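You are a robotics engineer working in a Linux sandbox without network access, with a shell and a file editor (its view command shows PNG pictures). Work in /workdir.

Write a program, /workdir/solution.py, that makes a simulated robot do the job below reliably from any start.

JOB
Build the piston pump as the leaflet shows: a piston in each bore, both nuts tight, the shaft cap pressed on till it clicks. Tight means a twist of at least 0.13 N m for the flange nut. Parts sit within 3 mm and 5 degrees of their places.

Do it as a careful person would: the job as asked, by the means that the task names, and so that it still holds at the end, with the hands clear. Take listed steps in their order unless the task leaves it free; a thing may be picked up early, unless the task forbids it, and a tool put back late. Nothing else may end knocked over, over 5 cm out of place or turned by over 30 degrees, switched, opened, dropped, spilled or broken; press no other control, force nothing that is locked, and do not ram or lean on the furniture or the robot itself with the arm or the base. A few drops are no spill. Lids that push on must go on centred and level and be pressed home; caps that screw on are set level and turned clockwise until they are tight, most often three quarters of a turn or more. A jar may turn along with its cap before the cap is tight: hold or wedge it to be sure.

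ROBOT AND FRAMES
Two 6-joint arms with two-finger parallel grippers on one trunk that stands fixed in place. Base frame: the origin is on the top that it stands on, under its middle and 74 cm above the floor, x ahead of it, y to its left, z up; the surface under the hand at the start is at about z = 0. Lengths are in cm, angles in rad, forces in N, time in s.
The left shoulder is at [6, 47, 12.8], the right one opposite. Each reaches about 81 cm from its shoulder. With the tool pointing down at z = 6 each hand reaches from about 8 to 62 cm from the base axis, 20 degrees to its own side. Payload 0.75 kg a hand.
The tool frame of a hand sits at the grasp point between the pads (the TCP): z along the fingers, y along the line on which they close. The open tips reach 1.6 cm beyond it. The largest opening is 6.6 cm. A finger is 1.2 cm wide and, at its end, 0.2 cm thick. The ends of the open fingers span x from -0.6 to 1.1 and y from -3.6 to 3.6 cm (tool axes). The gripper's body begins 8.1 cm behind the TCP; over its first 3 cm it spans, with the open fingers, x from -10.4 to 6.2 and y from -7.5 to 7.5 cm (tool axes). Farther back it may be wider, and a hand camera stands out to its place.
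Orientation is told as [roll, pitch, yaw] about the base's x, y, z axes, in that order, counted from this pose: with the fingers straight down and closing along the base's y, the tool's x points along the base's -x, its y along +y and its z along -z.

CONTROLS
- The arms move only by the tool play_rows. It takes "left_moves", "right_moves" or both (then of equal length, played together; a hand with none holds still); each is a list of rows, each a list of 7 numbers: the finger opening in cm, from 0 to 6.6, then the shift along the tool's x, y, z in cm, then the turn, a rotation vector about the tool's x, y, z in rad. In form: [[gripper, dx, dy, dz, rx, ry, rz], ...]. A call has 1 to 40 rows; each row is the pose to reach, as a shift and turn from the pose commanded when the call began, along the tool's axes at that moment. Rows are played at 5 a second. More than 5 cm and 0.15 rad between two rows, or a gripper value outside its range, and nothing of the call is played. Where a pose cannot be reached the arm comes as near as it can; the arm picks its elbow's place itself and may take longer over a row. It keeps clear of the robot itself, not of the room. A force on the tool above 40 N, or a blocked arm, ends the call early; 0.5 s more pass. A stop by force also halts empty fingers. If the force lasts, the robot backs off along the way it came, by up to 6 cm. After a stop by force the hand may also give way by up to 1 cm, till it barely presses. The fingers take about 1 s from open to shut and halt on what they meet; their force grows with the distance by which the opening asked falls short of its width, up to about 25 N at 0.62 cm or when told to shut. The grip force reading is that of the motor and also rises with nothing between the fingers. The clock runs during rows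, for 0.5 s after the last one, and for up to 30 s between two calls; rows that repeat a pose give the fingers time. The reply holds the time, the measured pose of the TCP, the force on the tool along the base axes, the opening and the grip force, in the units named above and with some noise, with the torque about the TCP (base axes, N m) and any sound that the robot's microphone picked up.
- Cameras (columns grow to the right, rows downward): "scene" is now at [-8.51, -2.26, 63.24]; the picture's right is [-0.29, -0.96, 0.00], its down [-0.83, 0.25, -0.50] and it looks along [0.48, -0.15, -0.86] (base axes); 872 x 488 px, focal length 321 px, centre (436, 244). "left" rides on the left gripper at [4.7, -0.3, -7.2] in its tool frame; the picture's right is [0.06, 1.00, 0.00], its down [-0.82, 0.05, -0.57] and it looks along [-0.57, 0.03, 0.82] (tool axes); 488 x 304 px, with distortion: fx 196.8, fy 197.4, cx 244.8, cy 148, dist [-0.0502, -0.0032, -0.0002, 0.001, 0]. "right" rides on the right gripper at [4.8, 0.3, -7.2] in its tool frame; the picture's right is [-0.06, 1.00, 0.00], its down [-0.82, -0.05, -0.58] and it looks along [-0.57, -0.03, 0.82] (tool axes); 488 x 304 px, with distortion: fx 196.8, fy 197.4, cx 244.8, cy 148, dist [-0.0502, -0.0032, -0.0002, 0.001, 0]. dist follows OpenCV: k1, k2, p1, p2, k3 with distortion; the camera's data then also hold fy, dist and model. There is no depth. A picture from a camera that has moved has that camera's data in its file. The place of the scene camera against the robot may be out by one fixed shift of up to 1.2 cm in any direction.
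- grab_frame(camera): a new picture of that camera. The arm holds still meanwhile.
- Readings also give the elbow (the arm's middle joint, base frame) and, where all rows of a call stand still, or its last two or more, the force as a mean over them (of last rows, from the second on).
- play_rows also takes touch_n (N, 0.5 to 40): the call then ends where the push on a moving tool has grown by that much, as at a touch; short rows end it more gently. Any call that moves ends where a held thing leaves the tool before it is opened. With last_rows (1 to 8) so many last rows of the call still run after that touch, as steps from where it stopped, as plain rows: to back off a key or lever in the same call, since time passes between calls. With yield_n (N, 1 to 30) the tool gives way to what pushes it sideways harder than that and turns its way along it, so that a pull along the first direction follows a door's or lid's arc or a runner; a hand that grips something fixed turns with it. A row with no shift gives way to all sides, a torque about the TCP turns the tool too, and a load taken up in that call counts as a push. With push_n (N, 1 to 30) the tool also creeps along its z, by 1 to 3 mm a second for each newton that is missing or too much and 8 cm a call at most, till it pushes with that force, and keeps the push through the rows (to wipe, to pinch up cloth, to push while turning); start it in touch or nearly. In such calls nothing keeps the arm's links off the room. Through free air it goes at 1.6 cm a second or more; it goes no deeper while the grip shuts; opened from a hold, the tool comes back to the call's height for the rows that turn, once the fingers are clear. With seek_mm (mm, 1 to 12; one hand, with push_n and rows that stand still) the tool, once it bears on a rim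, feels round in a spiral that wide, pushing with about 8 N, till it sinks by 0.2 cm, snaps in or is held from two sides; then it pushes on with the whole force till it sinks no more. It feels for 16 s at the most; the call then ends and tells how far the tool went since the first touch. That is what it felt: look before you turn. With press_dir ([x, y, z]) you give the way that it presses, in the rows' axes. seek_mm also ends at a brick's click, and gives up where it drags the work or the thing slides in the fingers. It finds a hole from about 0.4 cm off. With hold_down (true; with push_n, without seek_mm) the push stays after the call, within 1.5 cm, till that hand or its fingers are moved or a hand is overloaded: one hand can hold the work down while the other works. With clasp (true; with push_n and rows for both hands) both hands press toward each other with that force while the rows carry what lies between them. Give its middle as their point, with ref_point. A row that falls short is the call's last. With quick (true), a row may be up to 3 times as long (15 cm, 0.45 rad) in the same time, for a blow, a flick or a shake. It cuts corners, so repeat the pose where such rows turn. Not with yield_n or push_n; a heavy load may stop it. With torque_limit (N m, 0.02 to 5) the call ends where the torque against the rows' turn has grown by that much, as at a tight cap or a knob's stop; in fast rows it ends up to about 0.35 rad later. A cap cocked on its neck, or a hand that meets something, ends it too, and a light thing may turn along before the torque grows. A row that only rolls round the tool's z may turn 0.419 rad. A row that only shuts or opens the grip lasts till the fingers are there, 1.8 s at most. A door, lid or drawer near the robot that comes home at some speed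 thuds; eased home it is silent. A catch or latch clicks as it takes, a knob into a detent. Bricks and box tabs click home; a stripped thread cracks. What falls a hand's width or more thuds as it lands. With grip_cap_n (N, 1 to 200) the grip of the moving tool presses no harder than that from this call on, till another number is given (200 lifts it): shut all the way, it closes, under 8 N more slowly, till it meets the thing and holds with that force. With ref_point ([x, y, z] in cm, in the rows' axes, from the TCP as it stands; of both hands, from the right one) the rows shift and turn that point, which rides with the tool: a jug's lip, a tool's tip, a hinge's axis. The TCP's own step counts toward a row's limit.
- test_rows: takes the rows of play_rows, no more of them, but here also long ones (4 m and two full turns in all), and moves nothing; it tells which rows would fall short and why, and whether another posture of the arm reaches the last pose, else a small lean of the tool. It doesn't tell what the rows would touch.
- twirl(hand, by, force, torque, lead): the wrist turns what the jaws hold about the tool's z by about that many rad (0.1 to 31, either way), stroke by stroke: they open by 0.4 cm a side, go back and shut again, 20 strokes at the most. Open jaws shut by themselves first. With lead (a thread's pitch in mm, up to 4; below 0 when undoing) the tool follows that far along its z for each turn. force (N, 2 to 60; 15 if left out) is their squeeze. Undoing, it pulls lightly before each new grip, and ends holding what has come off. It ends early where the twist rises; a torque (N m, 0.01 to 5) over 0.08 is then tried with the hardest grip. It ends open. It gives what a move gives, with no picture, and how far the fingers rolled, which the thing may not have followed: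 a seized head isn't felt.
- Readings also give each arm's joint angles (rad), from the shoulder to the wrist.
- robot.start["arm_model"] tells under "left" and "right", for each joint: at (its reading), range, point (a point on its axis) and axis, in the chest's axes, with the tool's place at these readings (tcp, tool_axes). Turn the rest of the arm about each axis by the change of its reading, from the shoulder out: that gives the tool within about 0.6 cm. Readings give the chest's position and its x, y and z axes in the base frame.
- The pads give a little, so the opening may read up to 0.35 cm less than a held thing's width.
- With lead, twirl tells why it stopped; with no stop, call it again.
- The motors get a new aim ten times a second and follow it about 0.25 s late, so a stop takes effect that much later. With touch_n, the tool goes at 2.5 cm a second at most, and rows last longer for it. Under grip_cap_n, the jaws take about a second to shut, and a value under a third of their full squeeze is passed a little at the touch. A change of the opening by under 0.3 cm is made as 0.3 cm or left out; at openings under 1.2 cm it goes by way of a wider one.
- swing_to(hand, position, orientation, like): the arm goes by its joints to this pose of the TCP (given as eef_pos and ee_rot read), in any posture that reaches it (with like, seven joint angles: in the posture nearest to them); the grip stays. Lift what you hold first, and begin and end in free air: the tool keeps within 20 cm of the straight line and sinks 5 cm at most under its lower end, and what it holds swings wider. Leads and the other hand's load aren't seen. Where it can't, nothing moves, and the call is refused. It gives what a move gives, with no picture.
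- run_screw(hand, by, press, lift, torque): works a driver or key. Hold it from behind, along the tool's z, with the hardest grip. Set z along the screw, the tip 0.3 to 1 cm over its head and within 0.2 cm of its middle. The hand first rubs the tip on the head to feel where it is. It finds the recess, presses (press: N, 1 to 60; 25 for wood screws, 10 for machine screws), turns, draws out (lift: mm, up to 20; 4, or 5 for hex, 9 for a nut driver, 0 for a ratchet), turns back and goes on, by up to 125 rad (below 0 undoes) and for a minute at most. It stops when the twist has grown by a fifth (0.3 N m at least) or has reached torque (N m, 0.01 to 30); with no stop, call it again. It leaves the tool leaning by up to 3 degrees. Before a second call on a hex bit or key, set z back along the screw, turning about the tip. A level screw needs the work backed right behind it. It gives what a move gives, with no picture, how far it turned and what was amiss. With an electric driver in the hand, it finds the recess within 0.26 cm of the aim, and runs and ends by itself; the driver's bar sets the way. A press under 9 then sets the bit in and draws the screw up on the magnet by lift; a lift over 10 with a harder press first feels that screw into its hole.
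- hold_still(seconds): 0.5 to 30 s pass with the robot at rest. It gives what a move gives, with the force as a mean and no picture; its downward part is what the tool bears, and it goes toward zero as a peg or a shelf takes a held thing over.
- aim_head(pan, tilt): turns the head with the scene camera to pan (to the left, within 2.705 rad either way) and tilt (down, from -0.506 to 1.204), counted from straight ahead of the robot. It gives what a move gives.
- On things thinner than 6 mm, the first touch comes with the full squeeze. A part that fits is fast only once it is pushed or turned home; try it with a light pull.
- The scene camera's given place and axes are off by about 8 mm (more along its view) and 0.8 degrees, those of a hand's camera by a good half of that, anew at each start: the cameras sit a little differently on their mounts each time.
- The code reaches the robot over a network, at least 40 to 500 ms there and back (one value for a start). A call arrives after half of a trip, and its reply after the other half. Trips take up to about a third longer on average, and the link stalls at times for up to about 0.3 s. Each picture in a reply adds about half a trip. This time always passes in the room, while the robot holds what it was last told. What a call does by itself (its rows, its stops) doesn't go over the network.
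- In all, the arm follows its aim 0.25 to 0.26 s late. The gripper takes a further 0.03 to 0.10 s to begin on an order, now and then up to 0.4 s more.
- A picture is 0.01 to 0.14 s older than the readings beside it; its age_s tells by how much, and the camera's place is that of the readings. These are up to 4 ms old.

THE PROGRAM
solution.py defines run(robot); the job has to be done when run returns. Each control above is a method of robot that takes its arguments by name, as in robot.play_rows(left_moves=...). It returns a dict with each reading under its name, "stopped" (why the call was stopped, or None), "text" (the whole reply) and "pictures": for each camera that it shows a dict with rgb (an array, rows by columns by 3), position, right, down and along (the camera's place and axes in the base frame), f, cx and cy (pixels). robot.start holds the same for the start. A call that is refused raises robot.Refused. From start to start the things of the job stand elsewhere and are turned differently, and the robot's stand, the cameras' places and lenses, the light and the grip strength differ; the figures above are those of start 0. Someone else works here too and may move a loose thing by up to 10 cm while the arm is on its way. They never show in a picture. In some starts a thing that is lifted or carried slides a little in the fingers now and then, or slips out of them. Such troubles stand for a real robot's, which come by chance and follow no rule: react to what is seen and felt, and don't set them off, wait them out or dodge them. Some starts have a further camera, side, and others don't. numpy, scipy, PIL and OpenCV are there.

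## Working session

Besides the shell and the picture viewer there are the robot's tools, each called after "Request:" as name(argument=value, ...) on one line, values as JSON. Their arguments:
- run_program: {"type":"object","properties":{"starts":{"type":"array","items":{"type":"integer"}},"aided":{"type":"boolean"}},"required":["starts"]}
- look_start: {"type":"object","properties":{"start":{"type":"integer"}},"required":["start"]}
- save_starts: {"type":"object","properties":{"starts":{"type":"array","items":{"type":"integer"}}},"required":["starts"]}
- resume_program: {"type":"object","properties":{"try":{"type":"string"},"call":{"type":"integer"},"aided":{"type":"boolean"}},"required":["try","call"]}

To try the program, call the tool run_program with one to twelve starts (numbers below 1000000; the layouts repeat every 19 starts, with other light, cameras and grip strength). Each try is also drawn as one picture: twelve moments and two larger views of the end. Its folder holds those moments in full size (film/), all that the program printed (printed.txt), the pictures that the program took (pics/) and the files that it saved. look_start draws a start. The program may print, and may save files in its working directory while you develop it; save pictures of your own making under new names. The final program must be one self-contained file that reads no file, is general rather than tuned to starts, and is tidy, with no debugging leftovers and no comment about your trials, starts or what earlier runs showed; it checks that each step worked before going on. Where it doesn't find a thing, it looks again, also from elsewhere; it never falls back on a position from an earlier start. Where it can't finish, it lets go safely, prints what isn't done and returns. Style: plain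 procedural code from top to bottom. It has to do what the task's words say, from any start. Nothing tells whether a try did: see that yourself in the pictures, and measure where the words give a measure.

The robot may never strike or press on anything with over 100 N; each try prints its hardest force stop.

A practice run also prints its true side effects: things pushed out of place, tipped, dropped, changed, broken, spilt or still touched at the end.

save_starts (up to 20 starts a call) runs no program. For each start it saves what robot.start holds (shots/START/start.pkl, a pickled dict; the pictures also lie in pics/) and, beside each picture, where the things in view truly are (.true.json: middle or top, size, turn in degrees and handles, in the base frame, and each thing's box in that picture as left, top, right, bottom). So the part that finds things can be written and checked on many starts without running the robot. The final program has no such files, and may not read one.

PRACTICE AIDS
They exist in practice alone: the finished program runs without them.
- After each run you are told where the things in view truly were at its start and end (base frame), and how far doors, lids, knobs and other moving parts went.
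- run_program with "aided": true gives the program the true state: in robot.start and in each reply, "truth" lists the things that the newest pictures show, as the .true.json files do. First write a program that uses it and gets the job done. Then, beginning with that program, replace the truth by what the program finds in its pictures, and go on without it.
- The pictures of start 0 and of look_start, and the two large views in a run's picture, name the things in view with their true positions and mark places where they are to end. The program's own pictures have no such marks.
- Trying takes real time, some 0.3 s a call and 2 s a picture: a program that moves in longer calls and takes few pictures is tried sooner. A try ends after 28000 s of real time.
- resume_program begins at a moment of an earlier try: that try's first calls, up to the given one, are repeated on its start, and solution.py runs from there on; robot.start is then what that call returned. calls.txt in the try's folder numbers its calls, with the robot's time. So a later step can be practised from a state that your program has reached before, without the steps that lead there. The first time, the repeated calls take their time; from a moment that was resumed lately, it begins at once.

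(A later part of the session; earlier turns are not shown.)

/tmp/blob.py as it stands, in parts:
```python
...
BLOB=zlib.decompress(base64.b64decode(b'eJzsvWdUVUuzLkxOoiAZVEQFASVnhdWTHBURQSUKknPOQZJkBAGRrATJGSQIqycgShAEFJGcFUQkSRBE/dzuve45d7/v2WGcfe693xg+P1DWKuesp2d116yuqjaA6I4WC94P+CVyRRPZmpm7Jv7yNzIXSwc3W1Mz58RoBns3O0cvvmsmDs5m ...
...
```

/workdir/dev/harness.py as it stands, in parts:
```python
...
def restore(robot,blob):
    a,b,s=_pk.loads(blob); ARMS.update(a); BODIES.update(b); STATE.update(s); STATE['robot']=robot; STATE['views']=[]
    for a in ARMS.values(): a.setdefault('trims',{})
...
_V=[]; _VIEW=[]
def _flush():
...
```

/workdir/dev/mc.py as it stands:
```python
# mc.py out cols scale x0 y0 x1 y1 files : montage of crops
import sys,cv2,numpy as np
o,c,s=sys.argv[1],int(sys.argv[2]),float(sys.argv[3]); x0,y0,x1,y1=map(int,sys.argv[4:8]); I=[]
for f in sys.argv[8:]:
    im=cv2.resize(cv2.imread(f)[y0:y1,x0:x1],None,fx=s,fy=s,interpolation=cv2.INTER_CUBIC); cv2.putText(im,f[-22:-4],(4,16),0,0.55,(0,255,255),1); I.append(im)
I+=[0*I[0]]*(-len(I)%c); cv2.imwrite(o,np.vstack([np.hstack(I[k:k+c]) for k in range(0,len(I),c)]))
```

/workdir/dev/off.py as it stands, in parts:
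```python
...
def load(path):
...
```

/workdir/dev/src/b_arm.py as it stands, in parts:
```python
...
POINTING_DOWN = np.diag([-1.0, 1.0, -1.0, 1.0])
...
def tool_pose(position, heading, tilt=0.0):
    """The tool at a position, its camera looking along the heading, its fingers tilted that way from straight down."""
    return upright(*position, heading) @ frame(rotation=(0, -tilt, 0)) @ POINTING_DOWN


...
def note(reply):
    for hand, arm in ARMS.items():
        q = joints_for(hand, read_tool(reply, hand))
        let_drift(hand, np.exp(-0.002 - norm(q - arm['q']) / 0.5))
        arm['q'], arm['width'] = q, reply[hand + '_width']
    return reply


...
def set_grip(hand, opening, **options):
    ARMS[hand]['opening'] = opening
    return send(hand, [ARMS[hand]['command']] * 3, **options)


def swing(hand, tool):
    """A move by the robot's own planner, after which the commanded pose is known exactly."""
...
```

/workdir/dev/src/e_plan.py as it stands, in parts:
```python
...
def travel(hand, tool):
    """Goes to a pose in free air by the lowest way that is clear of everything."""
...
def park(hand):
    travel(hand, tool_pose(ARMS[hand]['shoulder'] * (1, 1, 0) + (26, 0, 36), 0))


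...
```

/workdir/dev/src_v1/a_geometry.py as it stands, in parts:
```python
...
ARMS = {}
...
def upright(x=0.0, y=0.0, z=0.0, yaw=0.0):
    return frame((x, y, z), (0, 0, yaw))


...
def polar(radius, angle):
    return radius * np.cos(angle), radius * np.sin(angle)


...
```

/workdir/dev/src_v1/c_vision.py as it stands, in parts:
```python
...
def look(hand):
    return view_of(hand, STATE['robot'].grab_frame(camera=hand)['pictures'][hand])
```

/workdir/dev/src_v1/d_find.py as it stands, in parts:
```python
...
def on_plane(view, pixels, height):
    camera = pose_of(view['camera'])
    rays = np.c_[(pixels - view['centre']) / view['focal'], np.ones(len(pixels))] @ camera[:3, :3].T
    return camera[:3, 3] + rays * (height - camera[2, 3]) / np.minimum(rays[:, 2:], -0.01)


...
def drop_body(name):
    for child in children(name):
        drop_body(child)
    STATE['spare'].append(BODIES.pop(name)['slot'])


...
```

View /tmp/a.png

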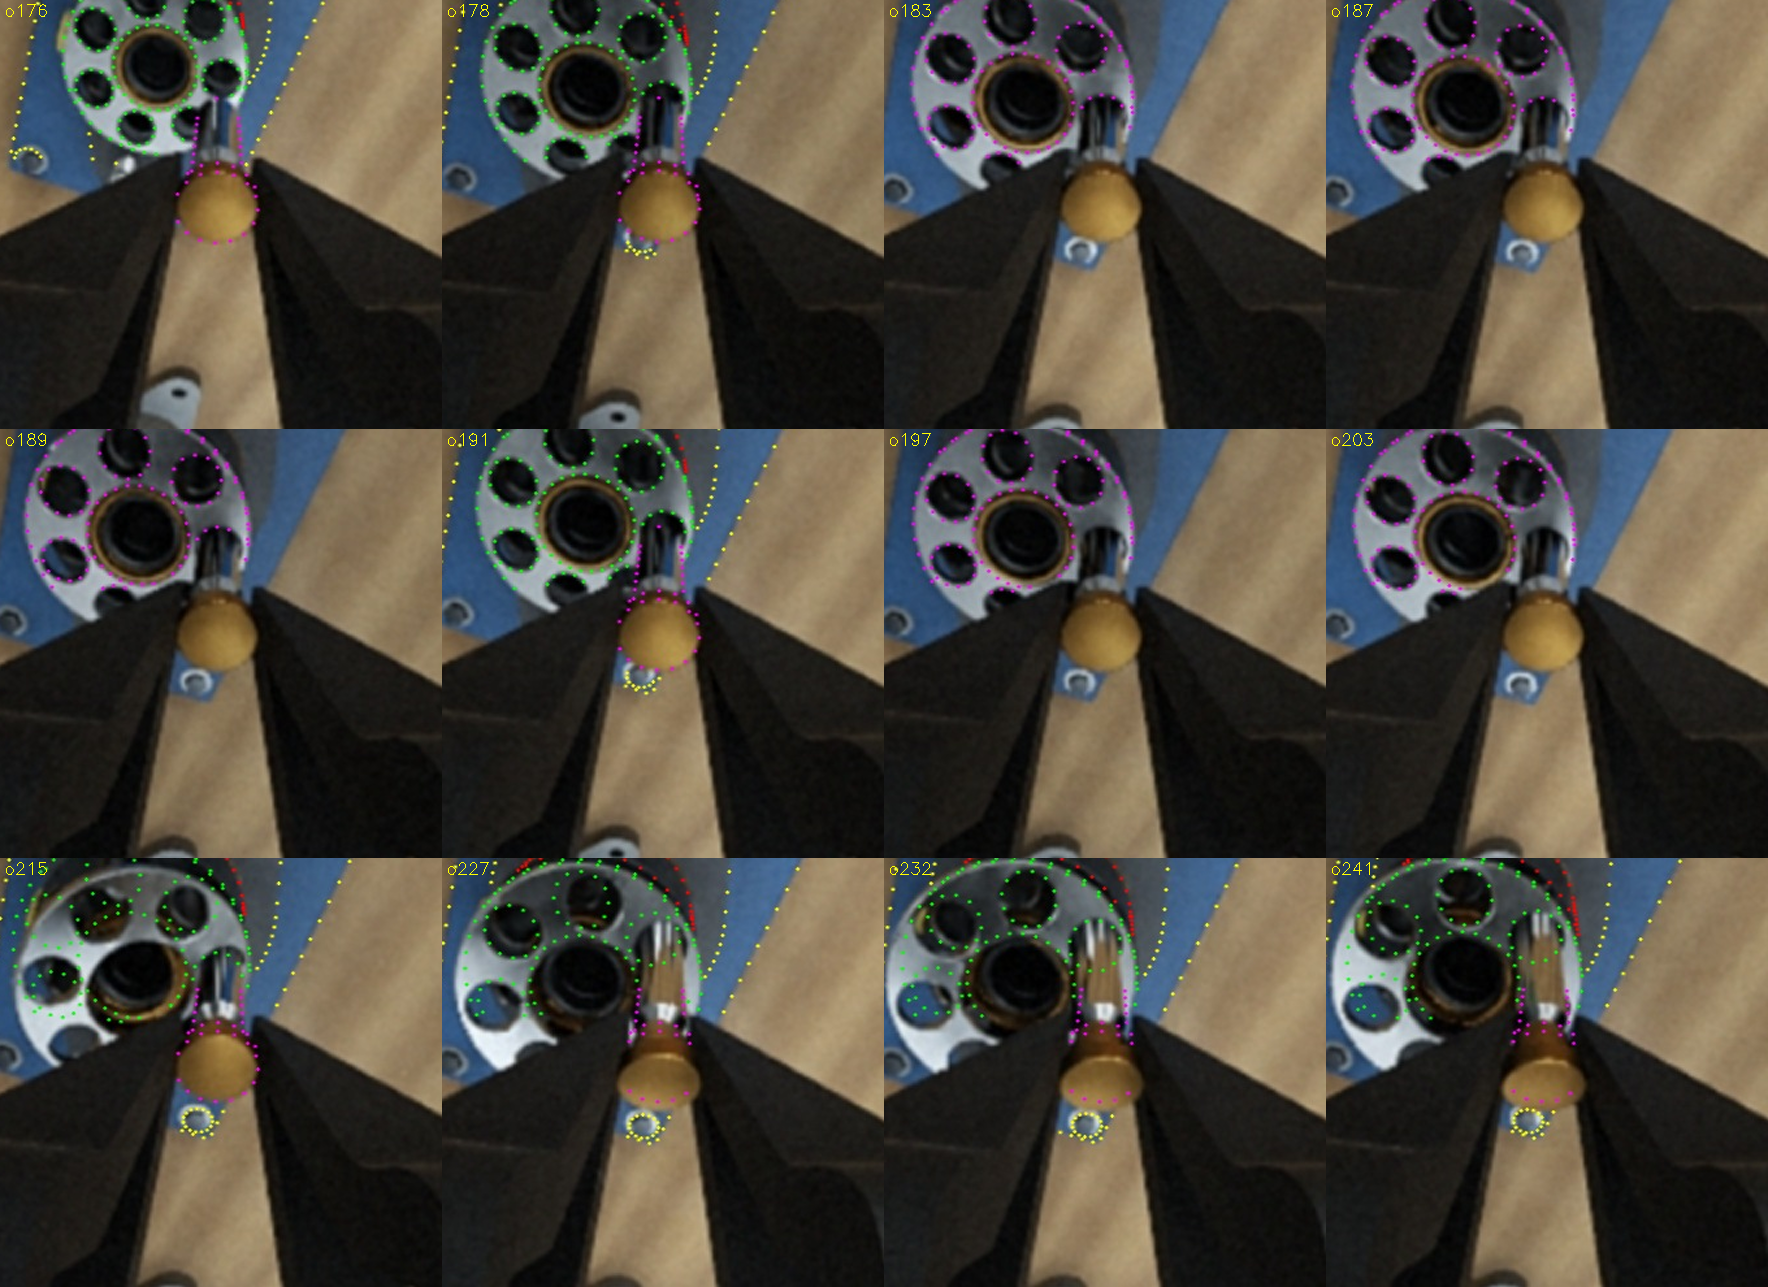

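```bash
cd /workdir/runs/028_start0; ls pics | head -50; cat ../../dev/lib.py; python3 - <<'E'
import cv2,glob,numpy as np
fs=sorted(glob.glob('pics/*left.png')); print(len(fs))
import pickle
L=pickle.load(open('log.pkl','rb'))
ims=[]
for i,(n,kw,r) in enumerate(L):
    if n=='grab_frame' and i+166 in (174,176,227,241):
        rgb=np.asarray(r['pictures']['left']['rgb']).astype(np.uint8)
        ims.append(cv2.resize(rgb[85:200,225:305,::-1],None,fx=6,fy=6,interpolation=cv2.INTER_CUBIC))
cv2.imwrite('/tmp/a.png',np.hstack(ims))
E
```

```text
199_left.json
199_left.png
201_left.json
201_left.png
203_left.json
203_left.png
208_left.json
208_left.png
210_left.json
210_left.png
212_left.json
212_left.png
218_left.json
218_left.png
220_left.json
220_left.png
222_left.json
222_left.png
224_left.json
224_left.png
227_left.json
227_left.png
234_left.json
234_left.png
236_left.json
236_left.png
238_left.json
238_left.png
240_left.json
240_left.png
253_left.json
253_left.png
266_left.json
266_left.png
272_left.json
272_left.png
276_left.json
276_left.png
282_left.json
282_left.png
import glob,pickle,types,sys,time,json
exec(compile(''.join(open(f).read() for f in sorted(glob.glob('/workdir/dev/src/*.py'))),'src','exec'))
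np.set_printoptions(precision=3,suppress=True,linewidth=220)
def overlay(view,names,S=3,col=((255,0,255),(0,255,255),(0,255,0),(0,0,255),(255,255,0))):
    im=cv2.resize(np.clip(view['image'],0,255).astype(np.uint8),None,fx=S,fy=S,interpolation=cv2.INTER_CUBIC)[...,::-1].copy()
    for k,n in enumerate(names):
        e,_=visible_edges(view,n)
        for u in project(view,moved(inv(pose_of(view['camera']))@pose_of(n),e[:,:3])): cv2.circle(im,tuple(np.round(((u+.5)*S-.5)*16).astype(int).tolist()),int(5*S+2),col[k%len(col)],-1,cv2.LINE_AA,4)
    return im
def sheet(ims,cols,f):
    ims=ims+[0*ims[0]]*(-len(ims)%cols); cv2.imwrite(f,np.vstack([np.hstack(ims[k:k+cols]) for k in range(0,len(ims),cols)]))
def reset(start):
    ARMS.clear(); BODIES.clear(); STATE.clear(); begin(types.SimpleNamespace(start=start))
20
```

View /tmp/a.png

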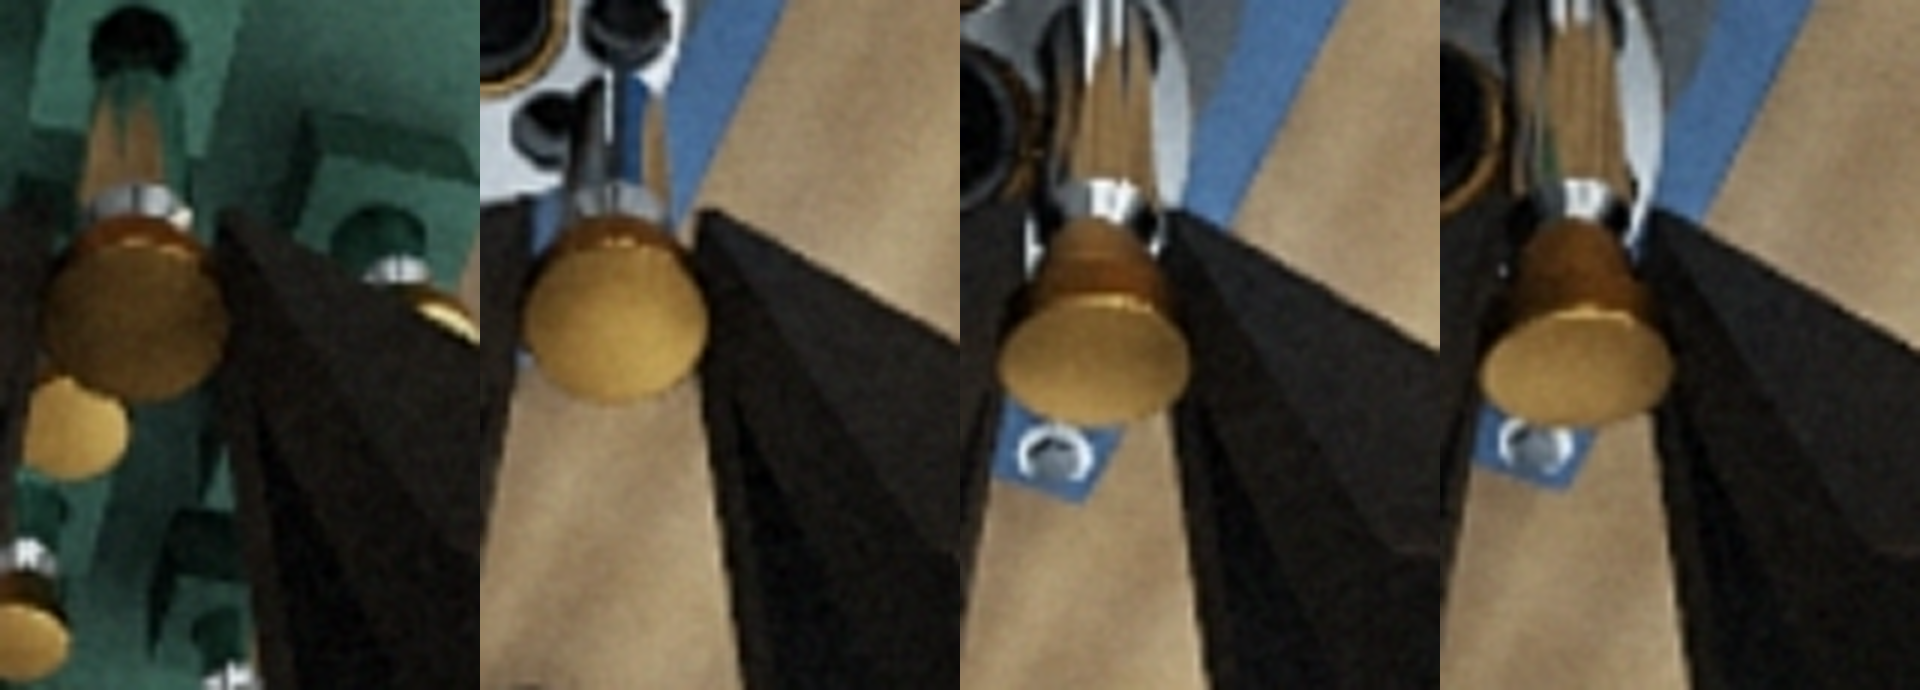

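```bash
cd /workdir; ls shots | head -30; python3 - <<'E'
import json,glob
f=sorted(glob.glob('/workdir/shots/0/**/*.true.json',recursive=True)); print(f)
d=json.load(open(f[0]))
for t in (d if isinstance(d,list) else d.get('things',d)):
    if 'piston' in json.dumps(t)[:60] or 'retainer' in json.dumps(t)[:60]: print(json.dumps(t)[:400])
E
cat dev/res.py dev/mk.sh; cat dev/p14.py; ls start0 start0/pics; ls /workdir
```

```text
0
1
10
11
12
13
14
15
16
17
18
2
3
4
5
6
7
8
9
['/workdir/shots/0/pics/000_left.true.json', '/workdir/shots/0/pics/000_right.true.json', '/workdir/shots/0/pics/000_scene.true.json']
{"name": "retainer plate", "centre": [41.8, 23.8, 2.6], "size": [5.8, 5.8, 0.4], "yaw": -99.0, "tilt": 0, "foot_top_z": [2.4, 2.8], "box": [189, 111, 216, 136]}
{"name": "piston", "centre": [5.6, 26.7, 3.6], "size": [1.6, 1.6, 4.7], "yaw": -106.0, "tilt": 0, "foot_top_z": [1.2, 5.9]}
{"name": "piston", "centre": [4.5, 22.9, 3.6], "size": [1.6, 1.6, 4.7], "yaw": -106.0, "tilt": 0, "foot_top_z": [1.2, 5.9]}
{"name": "piston", "centre": [3.4, 19.0, 3.6], "size": [1.6, 1.6, 4.7], "yaw": -106.0, "tilt": 0, "foot_top_z": [1.2, 5.9]}
{"name": "piston", "centre": [2.3, 15.2, 3.6], "size": [1.6, 1.6, 4.7], "yaw": -106.0, "tilt": 0, "foot_top_z": [1.2, 5.9]}
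{"name": "piston", "centre": [8.9, 23.7, 3.6], "size": [1.6, 1.6, 4.7], "yaw": -106.0, "tilt": 0, "foot_top_z": [1.2, 5.9]}
{"name": "piston", "centre": [7.8, 19.9, 3.6], "size": [1.6, 1.6, 4.7], "yaw": -106.0, "tilt": 0, "foot_top_z": [1.2, 5.9]}
{"name": "piston", "centre": [6.7, 16.0, 3.6], "size": [1.6, 1.6, 4.7], "yaw": -106.0, "tilt": 0, "foot_top_z": [1.2, 5.9]}
# usage: res.py RUNDIR tag probe.py  -> builds solution.py with the checkpoint embedded
import sys,pickle,base64,zlib,subprocess,glob
d=glob.glob(f'/workdir/runs/{sys.argv[1]}*')[0]; C=pickle.load(open(d+'/ck.pkl','rb'))
if sys.argv[2] not in C: print({k:v[0] for k,v in C.items()}); sys.exit()
n,b=C[sys.argv[2]]
open('/tmp/blob.py','w').write(f"import base64,zlib\nBLOB=zlib.decompress(base64.b64decode({base64.b64encode(zlib.compress(b))!r}))\n_OFFSET[0]={n}\n")
subprocess.run(['/workdir/dev/mk.sh','/tmp/blob.py',sys.argv[3]]); print('try',d.split('/')[-1],'call',n)
#!/bin/bash
cd /workdir/dev; cat src/*.py harness.py "$@" > ../solution.py; python3 -m py_compile ../solution.py
def main(robot):
    restore(robot,BLOB); _V.append(1)
    name='piston 1'; h='left'; arm=ARMS[h]; seat=upright(2.1,0,0.95); arm['trims']={}
    foot=BODIES[name]['pose'][:3,3]
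    travel(h,aim(name,'barrel',seat,7.35)); check_hold(name); use_trim(h,'piston')
    for z in (1.2,0.7): dive(h,aim(name,'barrel',seat,4.35+z),foot)
    for off in ((0,0),(0.06,0),(-0.06,0),(0,0.06),(0,-0.06),(0.11,0),(-0.11,0),(0,0.11),(0,-0.11)):
        dive(h,aim(name,'barrel',seat,4.35+0.6),foot); loosen('retainer',IN_PLACE*(0.5,0.5,0,0.3,0.3,0.5)); check_hold(name)
        top=(pose_of('retainer')-pose_of('barrel')@seat)[2,3]+0.4
        g=aim(name,'barrel',seat,top); d=g[:3,:2]@off*(1,1,0)
        print('OFFSET tool',off,'pump radial/tang',(pose_of('barrel')@seat)[:3,:2].T@d,'top %.2f'%top,'ret',twist(relative('retainer','barrel')[0]))
        print('RESULT',off,creep_in(name,frame(d)@g,0.028,2.2,0.2,True))
    dive(h,aim(name,'barrel',seat,4.35+0.9),foot); check_hold(name)
    _flush()
start0:
pics

start0/pics:
000_left.json
000_left.png
000_right.json
000_right.png
000_scene.json
000_scene.png
__pycache__
dev
pics
runs
shots
solution.py
start0
```

```bash
cd /workdir/dev; cat > p15.py <<'E'
def main(robot):
    restore(robot,BLOB); _V.append(1)
    h='left'; travel(h,tool_pose((25,25,38),-0.8))
    r=robot.aim_head(pan=0.5,tilt=0.5); p=robot.grab_frame(camera='scene')['pictures']['scene']
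    c,al,ri,dn=(np.array(p[k]) for k in('position','along','right','down')); print(c,al)
    for dist,roll in ((16,0),(13,0),(11,0.3),(11,-0.3)):
        T=np.eye(4); T[:3,2]=ri; T[:3,0]=-dn if 0 else dn; T[:3,1]=np.cross(T[:3,2],T[:3,0]); T[:3,3]=c+dist*al-3.5*ri
        T=T@upright(yaw=roll); g=T@POINTING_DOWN
        try:
            robot.swing_to(hand=h,position=g[:3,3].tolist(),orientation=Rotation.from_matrix(g[:3,:3]).as_euler('xyz').tolist())
            robot.grab_frame(camera='scene'); robot.grab_frame(camera='left')
        except robot.Refused: pass
E
python3 res.py 028 'piston 1 taken' p15.py
```

```text
try 028_start0 call 174
```

Request:
resume_program(try="028_start0", call=174)

```text
start 0: the program ran to its end; ended at 271 s after 15 calls; force stops 0; side effects: none; picture: runs/029_start0/film.png
truly, at the start (base frame, cm): valve plate middle [43.1, 32.2, 2.7], turned -99.0 degrees; cylinder barrel middle [9.4, -13.6, 2.5], turned -91.0 degrees; guide collar middle [19.4, -20.8, 1.9], turned -91.0 degrees; retainer plate middle [41.8, 23.8, 2.6], turned -99.0 degrees; piston middle [5.6, 26.7, 3.6], turned -106.0 degrees; piston middle [4.5, 22.9, 3.6], turned -106.0 degrees; piston middle [3.4, 19.0, 3.6], turned -106.0 degrees; piston middle [2.3, 15.2, 3.6], turned -106.0 degrees; piston middle [8.9, 23.7, 3.6], turned -106.0 degrees; piston middle [7.8, 19.9, 3.6], turned -106.0 degrees; piston middle [6.7, 16.0, 3.6], turned -106.0 degrees; drive shaft middle [19.2, -31.8, 6.6], turned -91.0 degrees; thrust plate middle [40.5, 15.4, 2.7], turned -99.0 degrees; shaft bearing middle [19.1, -26.3, 1.8], turned -91.0 degrees; pump housing middle [31.3, -31.8, 4.9], turned -99.0 degrees; flange nut middle [14.6, -20.7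, 1.9], turned -91.0 degrees
truly, at the end (base frame, cm): valve plate middle [23.5, 0.0, 4.3], turned -88.0 degrees; cylinder barrel middle [23.5, 0.0, 7.1], turned -89.0 degrees; guide collar middle [23.5, 0.0, 9.3], turned -89.0 degrees; retainer plate middle [23.5, 0.0, 9.8], turned -141.0 degrees; piston middle [26.2, 18.4, 0.7], turned 3.0 degrees; drive shaft middle [19.2, -31.8, 6.6], turned -91.0 degrees; thrust plate middle [40.5, 15.4, 2.7], turned -99.0 degrees; shaft bearing middle [19.1, -26.3, 1.8], turned -91.0 degrees; pump housing middle [31.3, -31.8, 4.9], turned -99.0 degrees; shaft holder middle [17.1, -26.2, 2.0], turned -91.0 degrees
  travel 175 miss [0.032 0.01  0.136] lead [  7   2 -21  -5   9  -3] [-4.3, 4.4, -7.1]
[-6.27  5.28 68.5 ] [ 0.771  0.418 -0.479]
# 178 STOPPED stopped (left hand): the held thing left the tool; the commanded pose is now the measured one
# 178 TEXT ['heard: thud']
```

```bash
cd /workdir/runs/029_start0; tail -18 calls.txt; python3 - <<'E'
import pickle
L=pickle.load(open('log.pkl','rb'))
for n,kw,r in L[1:5]:
    print(n, {k:(v if not isinstance(v,list) or len(v)<8 else len(v)) for k,v in kw.items()})
    if isinstance(r,dict) and 'text' in r: print(r['text'][:900])
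E
```

```text
172 250.3 s play_rows
173 252.3 s play_rows
174 252.7 s grab_frame
175 256.6 s play_rows
176 258.5 s aim_head
177 259.0 s grab_frame
178 260.8 s swing_to
179 261.1 s grab_frame
180 261.7 s grab_frame
181 264.4 s swing_to
182 264.8 s grab_frame
183 265.4 s grab_frame
184 266.8 s swing_to
185 267.2 s grab_frame
186 267.8 s grab_frame
187 269.5 s swing_to
188 269.8 s grab_frame
189 270.4 s grab_frame
play_rows {'left_moves': 14}
t: 256.6
left_eef_pos: [25.27, 24.96, 37.66]
left_ee_rot: [0.014, -0.042, -0.797]
left_force: [-4.3, 4.4, -7.1]
left_wrist_torque: [-0.05, -0.08, -0.02]
left_width: 1.43
left_grasp_force: 25.0
left_joint angles: [0.864, -0.127, 0.0, 1.201, -0.017, 2.028, 0.058]
left_elbow: [7.39, 45.38, 43.29]
right_eef_pos: [31.15, -46.07, 36.49]
right_ee_rot: [0.019, -0.023, 0.035]
right_force: [1.3, 0.5, 0.0]
right_wrist_torque: [-0.01, -0.01, -0.01]
right_width: 3.97
right_grasp_force: 0.0
right_joint angles: [0.021, -0.269, 0.0, 1.388, 0.023, 2.002, -0.005]
right_elbow: [3.71, -46.99, 43.31]
left joints allow a turn about the tool's z of: [2.967, -2.967]
chest position: [0.0, -0.0, 12.8]
chest axes: [[1.0, 0.0, 0.0], [0.0, 1.0, 0.0], [0.0, 0.0, 1.0]]
head pan, tilt: [-0.293, 1.044]
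aim_head {'pan': 0.5, 'tilt': 0.5}
t: 258.5
left_eef_pos: [25.26, 24.98, 37.77]
left_ee_rot: [0.014, -0.044, -0.796]
left_force: [-2.9, 3.9, -5.3]
left_wrist_torque: [-0.07, -0.08, 0.0]
left_width: 1.43
left_grasp_force: 24.8
left_joint angles: [0.862, -0.127, 0.0, 1.197, -0.017, 2.03, 0.058]
left_elbow: [7.39, 45.38, 43.29]
right_eef_pos: [31.14, -46.07, 36.5]
right_ee_rot: [0.019, -0.023, 0.035]
right_force: [0.6, 0.0, 0.1]
right_wrist_torque: [0.02, -0.03, -0.01]
right_width: 3.97
right_grasp_force: 0.0
right_joint angles: [0.021, -0.271, 0.0, 1.388, 0.023, 2.002, -0.005]
right_elbow: [3.71, -46.99, 43.31]
chest position: [0.0, -0.0, 12.8]
chest axes: [[1.0, 0.0, 0.0], [0.0, 1.0, 0.0], [0.0, 0.0, 1.0]]
head pan, tilt: [0.497, 0.501]
grab_frame {'camera': 'scene'}
taken
swing_to {'hand': 'left', 'position': [4.40165, 15.052499999999998, 60.8296], 'orientation': [-1.5708527354718858, -1.0707746687514126, 0.497168457416967]}
t: 260.8
left_eef_pos: [24.49, 21.93, 38.61]
left_ee_rot: [-0.07, -0.196, -0.66]
left_force: [-3.6, 4.0, -6.8]
left_wrist_torque: [-0.01, -0.06, 0.04]
left_width: 0.0
left_grasp_force: 19.9
left_joint angles: [0.925, -0.164, 0.0, 1.218, 0.017, 1.881, 0.264]
left_elbow: [6.59, 46.19, 43.39]
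right_eef_pos: [31.13, -46.07, 36.5]
right_ee_rot: [0.019, -0.023, 0.035]
right_force: [1.6, -0.7, 2.1]
right_wrist_torque: [-0.01, 0.15, -0.01]
right_width: 3.97
right_grasp_force: 0.0
right_joint angles: [0.021, -0.271, 0.0, 1.388, 0.023, 2.002, -0.005]
right_elbow: [3.71, -46.99, 43.31]
chest position: [0.0, -0.0, 12.8]
chest axes: [[1.0, 0.0, 0.0], [0.0, 1.0, 0.0], [0.0, 0.0, 1.0]]
head pan, tilt: [0.497, 0.499]
heard: thud
stopped (left hand): the held thing left the tool; the commanded pose is now the measured one
```

View /workdir/runs/029_start0/film.png

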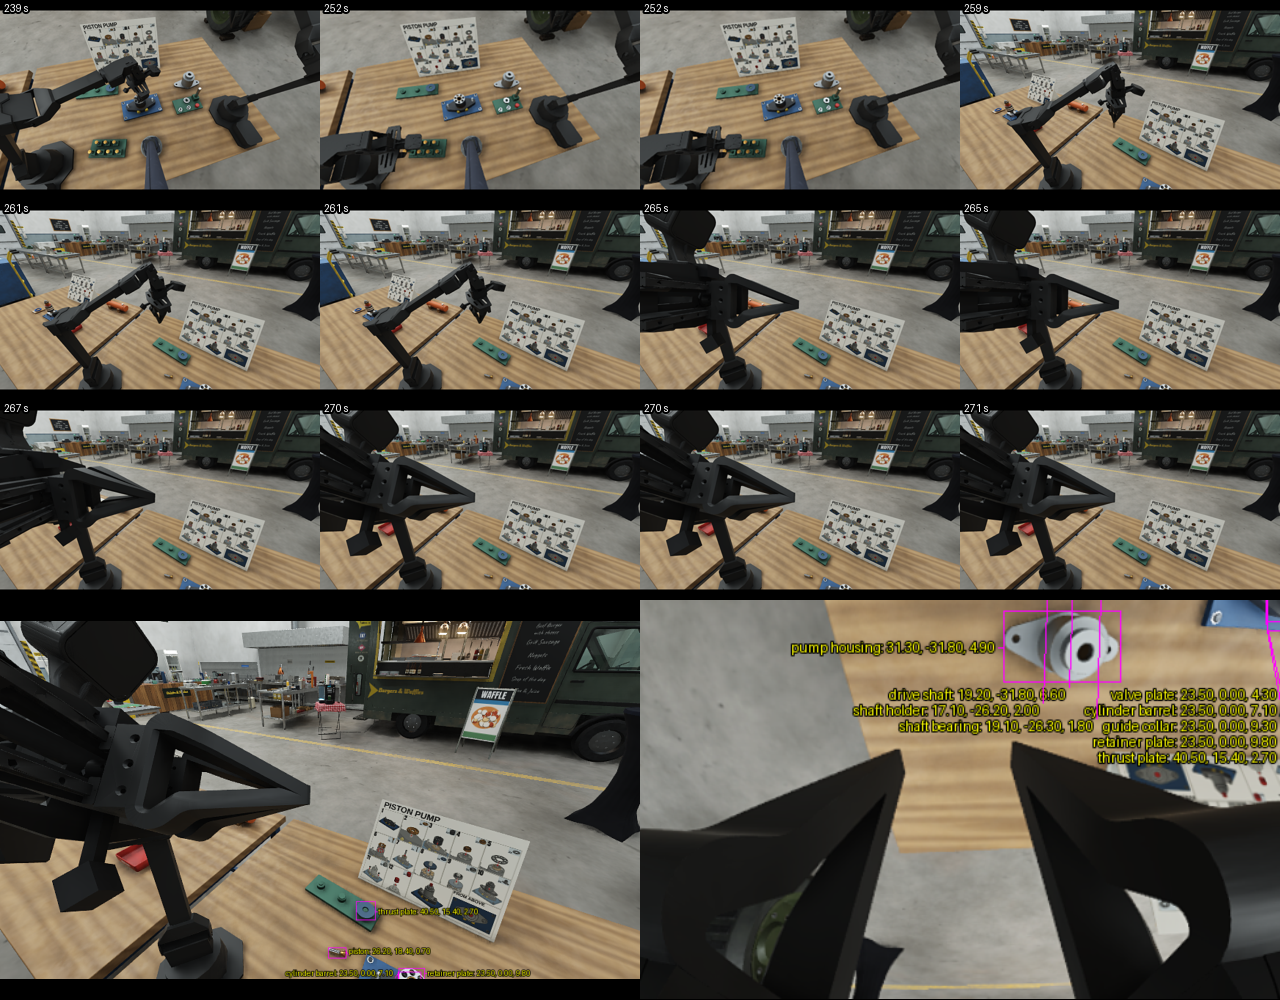

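```bash
cd /workdir/dev; cat > p16.py <<'E'
def main(robot):
    restore(robot,BLOB); _V.append(1); _OFFSET[0]=178
    h='left'; note(robot.start); arm=ARMS[h]; arm['command']=arm['q']; arm['held']=None; drop_body('piston 1')
    set_grip(h,6.6); swing(h,tool_pose((25,22,30),-0.8))
    for pos,head,tilt in (((26.2,18.4,14),-0.8,0),((26.2,18.4,5),-0.8,0),((26.2,19.4,2.6),-1.57,0),((27.5,18.4,2.6),0,0),((26.2,17,4),-1.57,-0.4),((26.2,17,4),-0.8,-0.4)):
        travel(h,tool_pose(pos,head,tilt)); look(h)
    _flush()
E
python3 res.py 028 'piston 1 taken' p16.py
```

```text
try 028_start0 call 174
```

Request:
resume_program(try="029_start0", call=178)

```text
start 0: the program ran to its end; ended at 290 s after 14 calls; force stops 0; side effects: none; picture: runs/030_start0/film.png
truly, at the start (base frame, cm): valve plate middle [43.1, 32.2, 2.7], turned -99.0 degrees; cylinder barrel middle [9.4, -13.6, 2.5], turned -91.0 degrees; guide collar middle [19.4, -20.8, 1.9], turned -91.0 degrees; retainer plate middle [41.8, 23.8, 2.6], turned -99.0 degrees; piston middle [5.6, 26.7, 3.6], turned -106.0 degrees; piston middle [4.5, 22.9, 3.6], turned -106.0 degrees; piston middle [3.4, 19.0, 3.6], turned -106.0 degrees; piston middle [2.3, 15.2, 3.6], turned -106.0 degrees; piston middle [8.9, 23.7, 3.6], turned -106.0 degrees; piston middle [7.8, 19.9, 3.6], turned -106.0 degrees; piston middle [6.7, 16.0, 3.6], turned -106.0 degrees; drive shaft middle [19.2, -31.8, 6.6], turned -91.0 degrees; thrust plate middle [40.5, 15.4, 2.7], turned -99.0 degrees; shaft bearing middle [19.1, -26.3, 1.8], turned -91.0 degrees; pump housing middle [31.3, -31.8, 4.9], turned -99.0 degrees; flange nut middle [14.6, -20.7, 1.9], turned -91.0 degrees
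truly, at the end (base frame, cm): valve plate middle [23.5, 0.0, 4.3], turned -88.0 degrees; cylinder barrel middle [23.5, 0.0, 7.1], turned -89.0 degrees; guide collar middle [23.5, 0.0, 9.3], turned -89.0 degrees; retainer plate middle [23.5, 0.0, 9.8], turned -141.0 degrees; piston middle [9.8, 0.8, 0.7], turned 8.0 degrees; drive shaft middle [19.2, -31.8, 6.6], turned -91.0 degrees; thrust plate middle [40.5, 15.4, 2.7], turned -99.0 degrees; shaft bearing middle [19.1, -26.3, 1.8], turned -91.0 degrees; pump housing middle [31.3, -31.8, 4.9], turned -99.0 degrees; plate holder middle [41.8, 23.8, 1.4], turned -99.0 degrees; piston holder middle [5.9, 20.4, 1.5], turned -106.0 degrees; leaflet middle [61.1, 0.7, 13.3], turned -95.0 degrees; shaft holder middle [17.1, -26.2, 2.0], turned -91.0 degrees
# 179 TEXT ['heard: thud']
  grip 179 6.6 -> width 6.56 force 0.2 dq [-4 -2 -3  1 -1  2] [-0.3, 0.2, -3.2]
  travel 181 miss [ 0.067  0.193 -0.127] lead [ 2 -3  7 -5 -8  4] [0.7, -1.0, 2.9]
  look 182
  travel 183 miss [-0.038  0.072 -0.102] lead [ 3  1  2 -1 -4  5] [0.5, -0.2, 3.0]
  look 184
  travel 185 miss [-0.162  0.053 -0.02 ] lead [ 4 -1  2 -2  0  8] [0.0, -2.6, 2.7]
  look 186
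  travel 187 miss [-0.022 -0.115 -0.061] lead [ -1  -1 -12   0  -1  -2] [-3.9, 4.6, 0.0]
  look 188
  travel 189 miss [ 0.011  0.027 -0.094] lead [ -5  -5 -11   7   1   0] [-2.1, 6.3, 0.0]
  look 190
  travel 191 miss [-0.012 -0.019 -0.092] lead [  4  -4 -12  -5   2  -2] [-1.3, 2.0, 0.6]
  look 192
```

```bash
cd /workdir/dev; cat > p16.py <<'E'
def main(robot):
    restore(robot,BLOB); _V.append(1); _OFFSET[0]=192
    h='left'; note(robot.start); arm=ARMS[h]; arm['command']=arm['q']; arm['held']=None; drop_body('piston 1'); arm['opening']=6.6
    note(robot.play_rows(left_moves=[[6.6,0,0,-z,0,0,0] for z in (3,6,9,12,15,15)])); swing(h,tool_pose((14,8,25),-1.5))
    for pos,head,tilt in (((12,2,14),-1.5,0),((11,0,6),-1.5,0),((10.5,-0.5,3),-1.5,0),((10.5,-1.5,3),-1.5,0),((9,0.8,3),-3.0,0)):
        travel(h,tool_pose(pos,head,tilt)); look(h)
    _flush()
E
python3 res.py 028 'piston 1 taken' p16.py
```

```text
try 028_start0 call 174
```

Request:
resume_program(try="030_start0", call=192)

```text
start 0: the program ran to its end; ended at 307 s after 12 calls; force stops 0; side effects: none; picture: runs/031_start0/film.png
truly, at the start (base frame, cm): valve plate middle [43.1, 32.2, 2.7], turned -99.0 degrees; cylinder barrel middle [9.4, -13.6, 2.5], turned -91.0 degrees; guide collar middle [19.4, -20.8, 1.9], turned -91.0 degrees; retainer plate middle [41.8, 23.8, 2.6], turned -99.0 degrees; piston middle [5.6, 26.7, 3.6], turned -106.0 degrees; piston middle [4.5, 22.9, 3.6], turned -106.0 degrees; piston middle [3.4, 19.0, 3.6], turned -106.0 degrees; piston middle [2.3, 15.2, 3.6], turned -106.0 degrees; piston middle [8.9, 23.7, 3.6], turned -106.0 degrees; piston middle [7.8, 19.9, 3.6], turned -106.0 degrees; piston middle [6.7, 16.0, 3.6],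 turned -106.0 degrees; drive shaft middle [19.2, -31.8, 6.6], turned -91.0 degrees; thrust plate middle [40.5, 15.4, 2.7], turned -99.0 degrees; shaft bearing middle [19.1, -26.3, 1.8], turned -91.0 degrees; pump housing middle [31.3, -31.8, 4.9], turned -99.0 degrees; flange nut middle [14.6, -20.7, 1.9], turned -91.0 degrees
truly, at the end (base frame, cm): valve plate middle [23.5, 0.0, 4.3], turned -88.0 degrees; cylinder barrel middle [23.5, 0.0, 7.1], turned -89.0 degrees; guide collar middle [23.5, 0.0, 9.3], turned -89.0 degrees; retainer plate middle [23.5, 0.0, 9.8], turned -141.0 degrees; piston middle [2.3, 15.2, 3.6], turned -106.0 degrees; piston middle [6.7, 16.0, 3.6], turned -106.0 degrees; drive shaft middle [19.2, -31.8, 6.6], turned -91.0 degrees; thrust plate middle [40.5, 15.4, 2.7], turned -99.0 degrees; shaft bearing middle [19.1, -26.3, 1.8], turned -91.0 degrees; pump housing middle [31.3, -31.8, 4.9], turned -99.0 degrees; piston holder middle [5.9, 20.4, 1.5], turned -106.0 degrees; shaft holder middle [17.1, -26.2, 2.0], turned -91.0 degrees; plate holder middle [41.8, 23.8, 1.4], turned -99.0 degrees
  travel 195 miss [ 0.078  0.03  -0.21 ] lead [-1 -2  2 -2 -5  1] [-0.1, -1.3, 2.7]
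  look 196
  travel 197 miss [ 0.083  0.052 -0.225] lead [-3 -2  2 -1 -6 -6] [0.3, -2.4, 1.4]
  look 198
# 199 TEXT ["left hand out of reach, approached as far as the arm can: row 2 (row 2: the arm would meet the robot's body; short by 1.0 cm and 0.0 rad)"]
  travel 199 miss [-0.092 -0.009 -1.142] lead [ -6  12  10   4 -29  -6] [0.6, -1.0, 2.3]
  look 200
  travel 201 miss [-0.045 -0.184 -1.172] lead [ -6  14  -9   1 -22  -8] [-0.7, 7.7, 0.5]
  look 202
# 203 TEXT ["left hand out of reach, approached as far as the arm can: row 14 (row 14: the arm would meet the robot's body; short by 0.1 cm and 0.052 rad)"]
  travel 203 miss [-0.304  0.426 -1.228] lead [-10 -36  39  -2 -42 358] [1.2, -8.8, -1.8]
  look 204
```

```bash
cd /workdir/runs/031_start0; python3 ../../dev/mc.py /tmp/a.png 3 0.6 0 0 1080 672 o*.jpg
```

```text
(no output)
```

View /tmp/a.png

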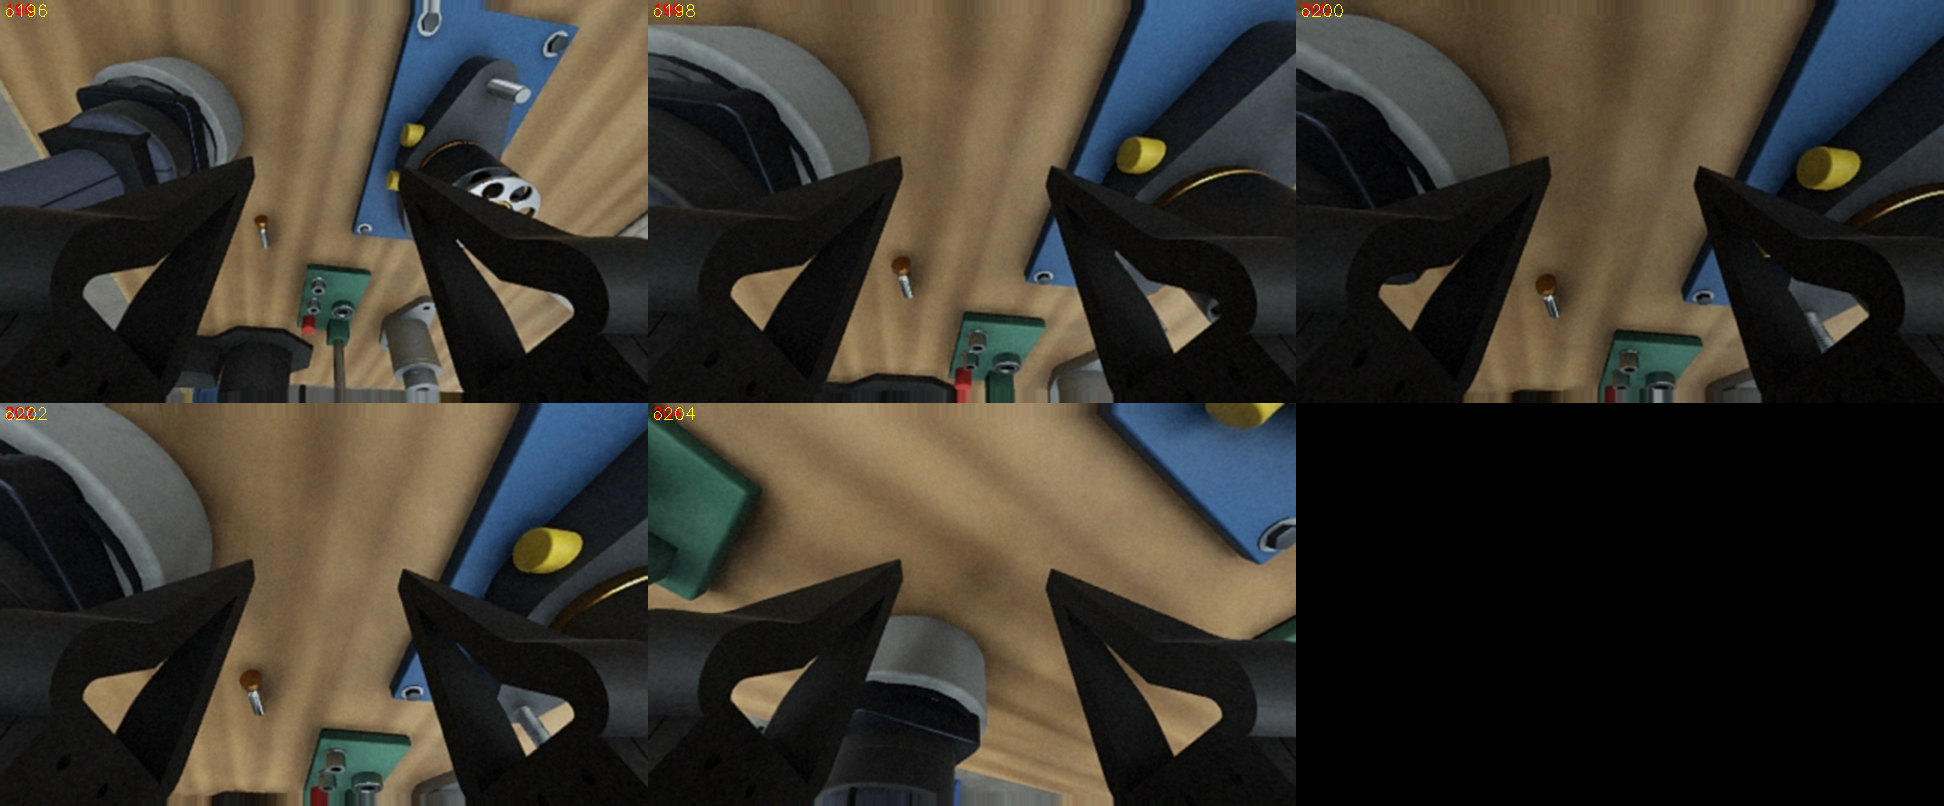

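```bash
cd /workdir/dev; cat > p16.py <<'E'
def main(robot):
    restore(robot,BLOB); _V.append(1); _OFFSET[0]=192
    h='left'; note(robot.start); arm=ARMS[h]; arm['command']=arm['q']; arm['held']=None; drop_body('piston 1'); arm['opening']=6.6
    note(robot.play_rows(left_moves=[[6.6,0,0,-z,0,0,0] for z in (3,6,9,12,15,15)])); swing(h,tool_pose((14,8,25),-1.5))
    travel(h,tool_pose((12,2,14),-1.5,0)); v=look(h)
    P=on_plane(v,np.array([[436/2,366/2],[443/2,410/2]]),0.7); print(P); c=P.mean(0); park(h)
    h='right'; set_grip(h,6.6)
    for head,z,back in ((1.3,6,0),(1.3,2.5,0),(1.3,2.5,-2),(0.2,2.5,0),(2.8,2.5,0)):
        travel(h,tool_pose(c*(1,1,0)+(*polar(-back,head),z),head,0)); look(h)
    _flush()
E
python3 res.py 028 'piston 1 taken' p16.py
```

```text
try 028_start0 call 174
```

Request:
resume_program(try="030_start0", call=192)

```text
start 0: the program ran to its end; ended at 325 s after 17 calls; force stops 0; side effects: none; picture: runs/032_start0/film.png
truly, at the start (base frame, cm): valve plate middle [43.1, 32.2, 2.7], turned -99.0 degrees; cylinder barrel middle [9.4, -13.6, 2.5], turned -91.0 degrees; guide collar middle [19.4, -20.8, 1.9], turned -91.0 degrees; retainer plate middle [41.8, 23.8, 2.6], turned -99.0 degrees; piston middle [5.6, 26.7, 3.6], turned -106.0 degrees; piston middle [4.5, 22.9, 3.6], turned -106.0 degrees; piston middle [3.4, 19.0, 3.6], turned -106.0 degrees; piston middle [2.3, 15.2, 3.6], turned -106.0 degrees; piston middle [8.9, 23.7, 3.6], turned -106.0 degrees; piston middle [7.8, 19.9, 3.6], turned -106.0 degrees; piston middle [6.7, 16.0, 3.6], turned -106.0 degrees; drive shaft middle [19.2, -31.8, 6.6], turned -91.0 degrees; thrust plate middle [40.5, 15.4, 2.7], turned -99.0 degrees; shaft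 bearing middle [19.1, -26.3, 1.8], turned -91.0 degrees; pump housing middle [31.3, -31.8, 4.9], turned -99.0 degrees; flange nut middle [14.6, -20.7, 1.9], turned -91.0 degrees
truly, at the end (base frame, cm): valve plate middle [23.5, 0.0, 4.3], turned -88.0 degrees; cylinder barrel middle [23.5, 0.0, 7.1], turned -89.0 degrees; guide collar middle [23.5, 0.0, 9.3], turned -89.0 degrees; retainer plate middle [23.5, 0.0, 9.8], turned -141.0 degrees; piston middle [6.9, -12.7, 0.7], turned -171.0 degrees; drive shaft middle [19.2, -31.8, 6.6], turned -91.0 degrees; thrust plate middle [40.5, 15.4, 2.7], turned -99.0 degrees; shaft bearing middle [19.1, -26.3, 1.8], turned -91.0 degrees; pump housing middle [31.3, -31.8, 4.9], turned -99.0 degrees; flange nut middle [14.6, -20.7, 1.9], turned -91.0 degrees; flange nut middle [14.5, -25.7, 1.9], turned -91.0 degrees; shaft cap middle [14.2, -30.6, 2.2], turned -91.0 degrees; shaft holder middle [17.1, -26.2, 2.0], turned -91.0 degrees; piston holder middle [5.9, 20.4, 1.5], turned -106.0 degrees; plate holder middle [41.8, 23.8, 1.4], turned -99.0 degrees
  travel 195 miss [ 0.118  0.036 -0.243] lead [ 0 -3  5 -3 -9  4] [0.3, -2.2, 1.9]
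  look 196
[[  6.299 -11.501   0.7  ]
 [  6.788 -15.868   0.7  ]]
  travel 197 miss [-0.012  0.072  0.062] lead [  3 -28 -13   1   2   0] [0.6, 0.5, -3.1]
  grip 198 6.6 -> width 6.57 force 0.0 dq [ 2  0  0 -2  0 -1] [0.4, -0.7, 1.4]
  travel 199 miss [ 0.033 -0.014 -0.083] lead [ 8  1  0 -4 -4  5] [0.4, 1.5, 2.8]
  look 200
  travel 201 miss [ 0.092 -0.04  -0.096] lead [ 2  2  0 -5 -4 -2] [-0.2, 0.6, 2.4]
  look 202
  travel 203 miss [-0.122  0.078  0.014] lead [ -1  -1 -17  -2   7  -1] [-0.4, -6.4, -0.3]
  look 204
  travel 205 miss [ 0.069 -0.107  0.033] lead [  2 -34   3   0  -3   0] [1.1, 5.2, -1.4]
  look 206
  travel 208 miss [-0.063  0.198 -0.008] lead [ -1 -29  -2   2   2  -7] [-0.4, 6.7, -2.0]
  look 209
```

```bash
cd /workdir/runs/032_start0; python3 ../../dev/mc.py /tmp/a.png 3 1.3 300 50 800 450 o*.jpg
```

```text
(no output)
```

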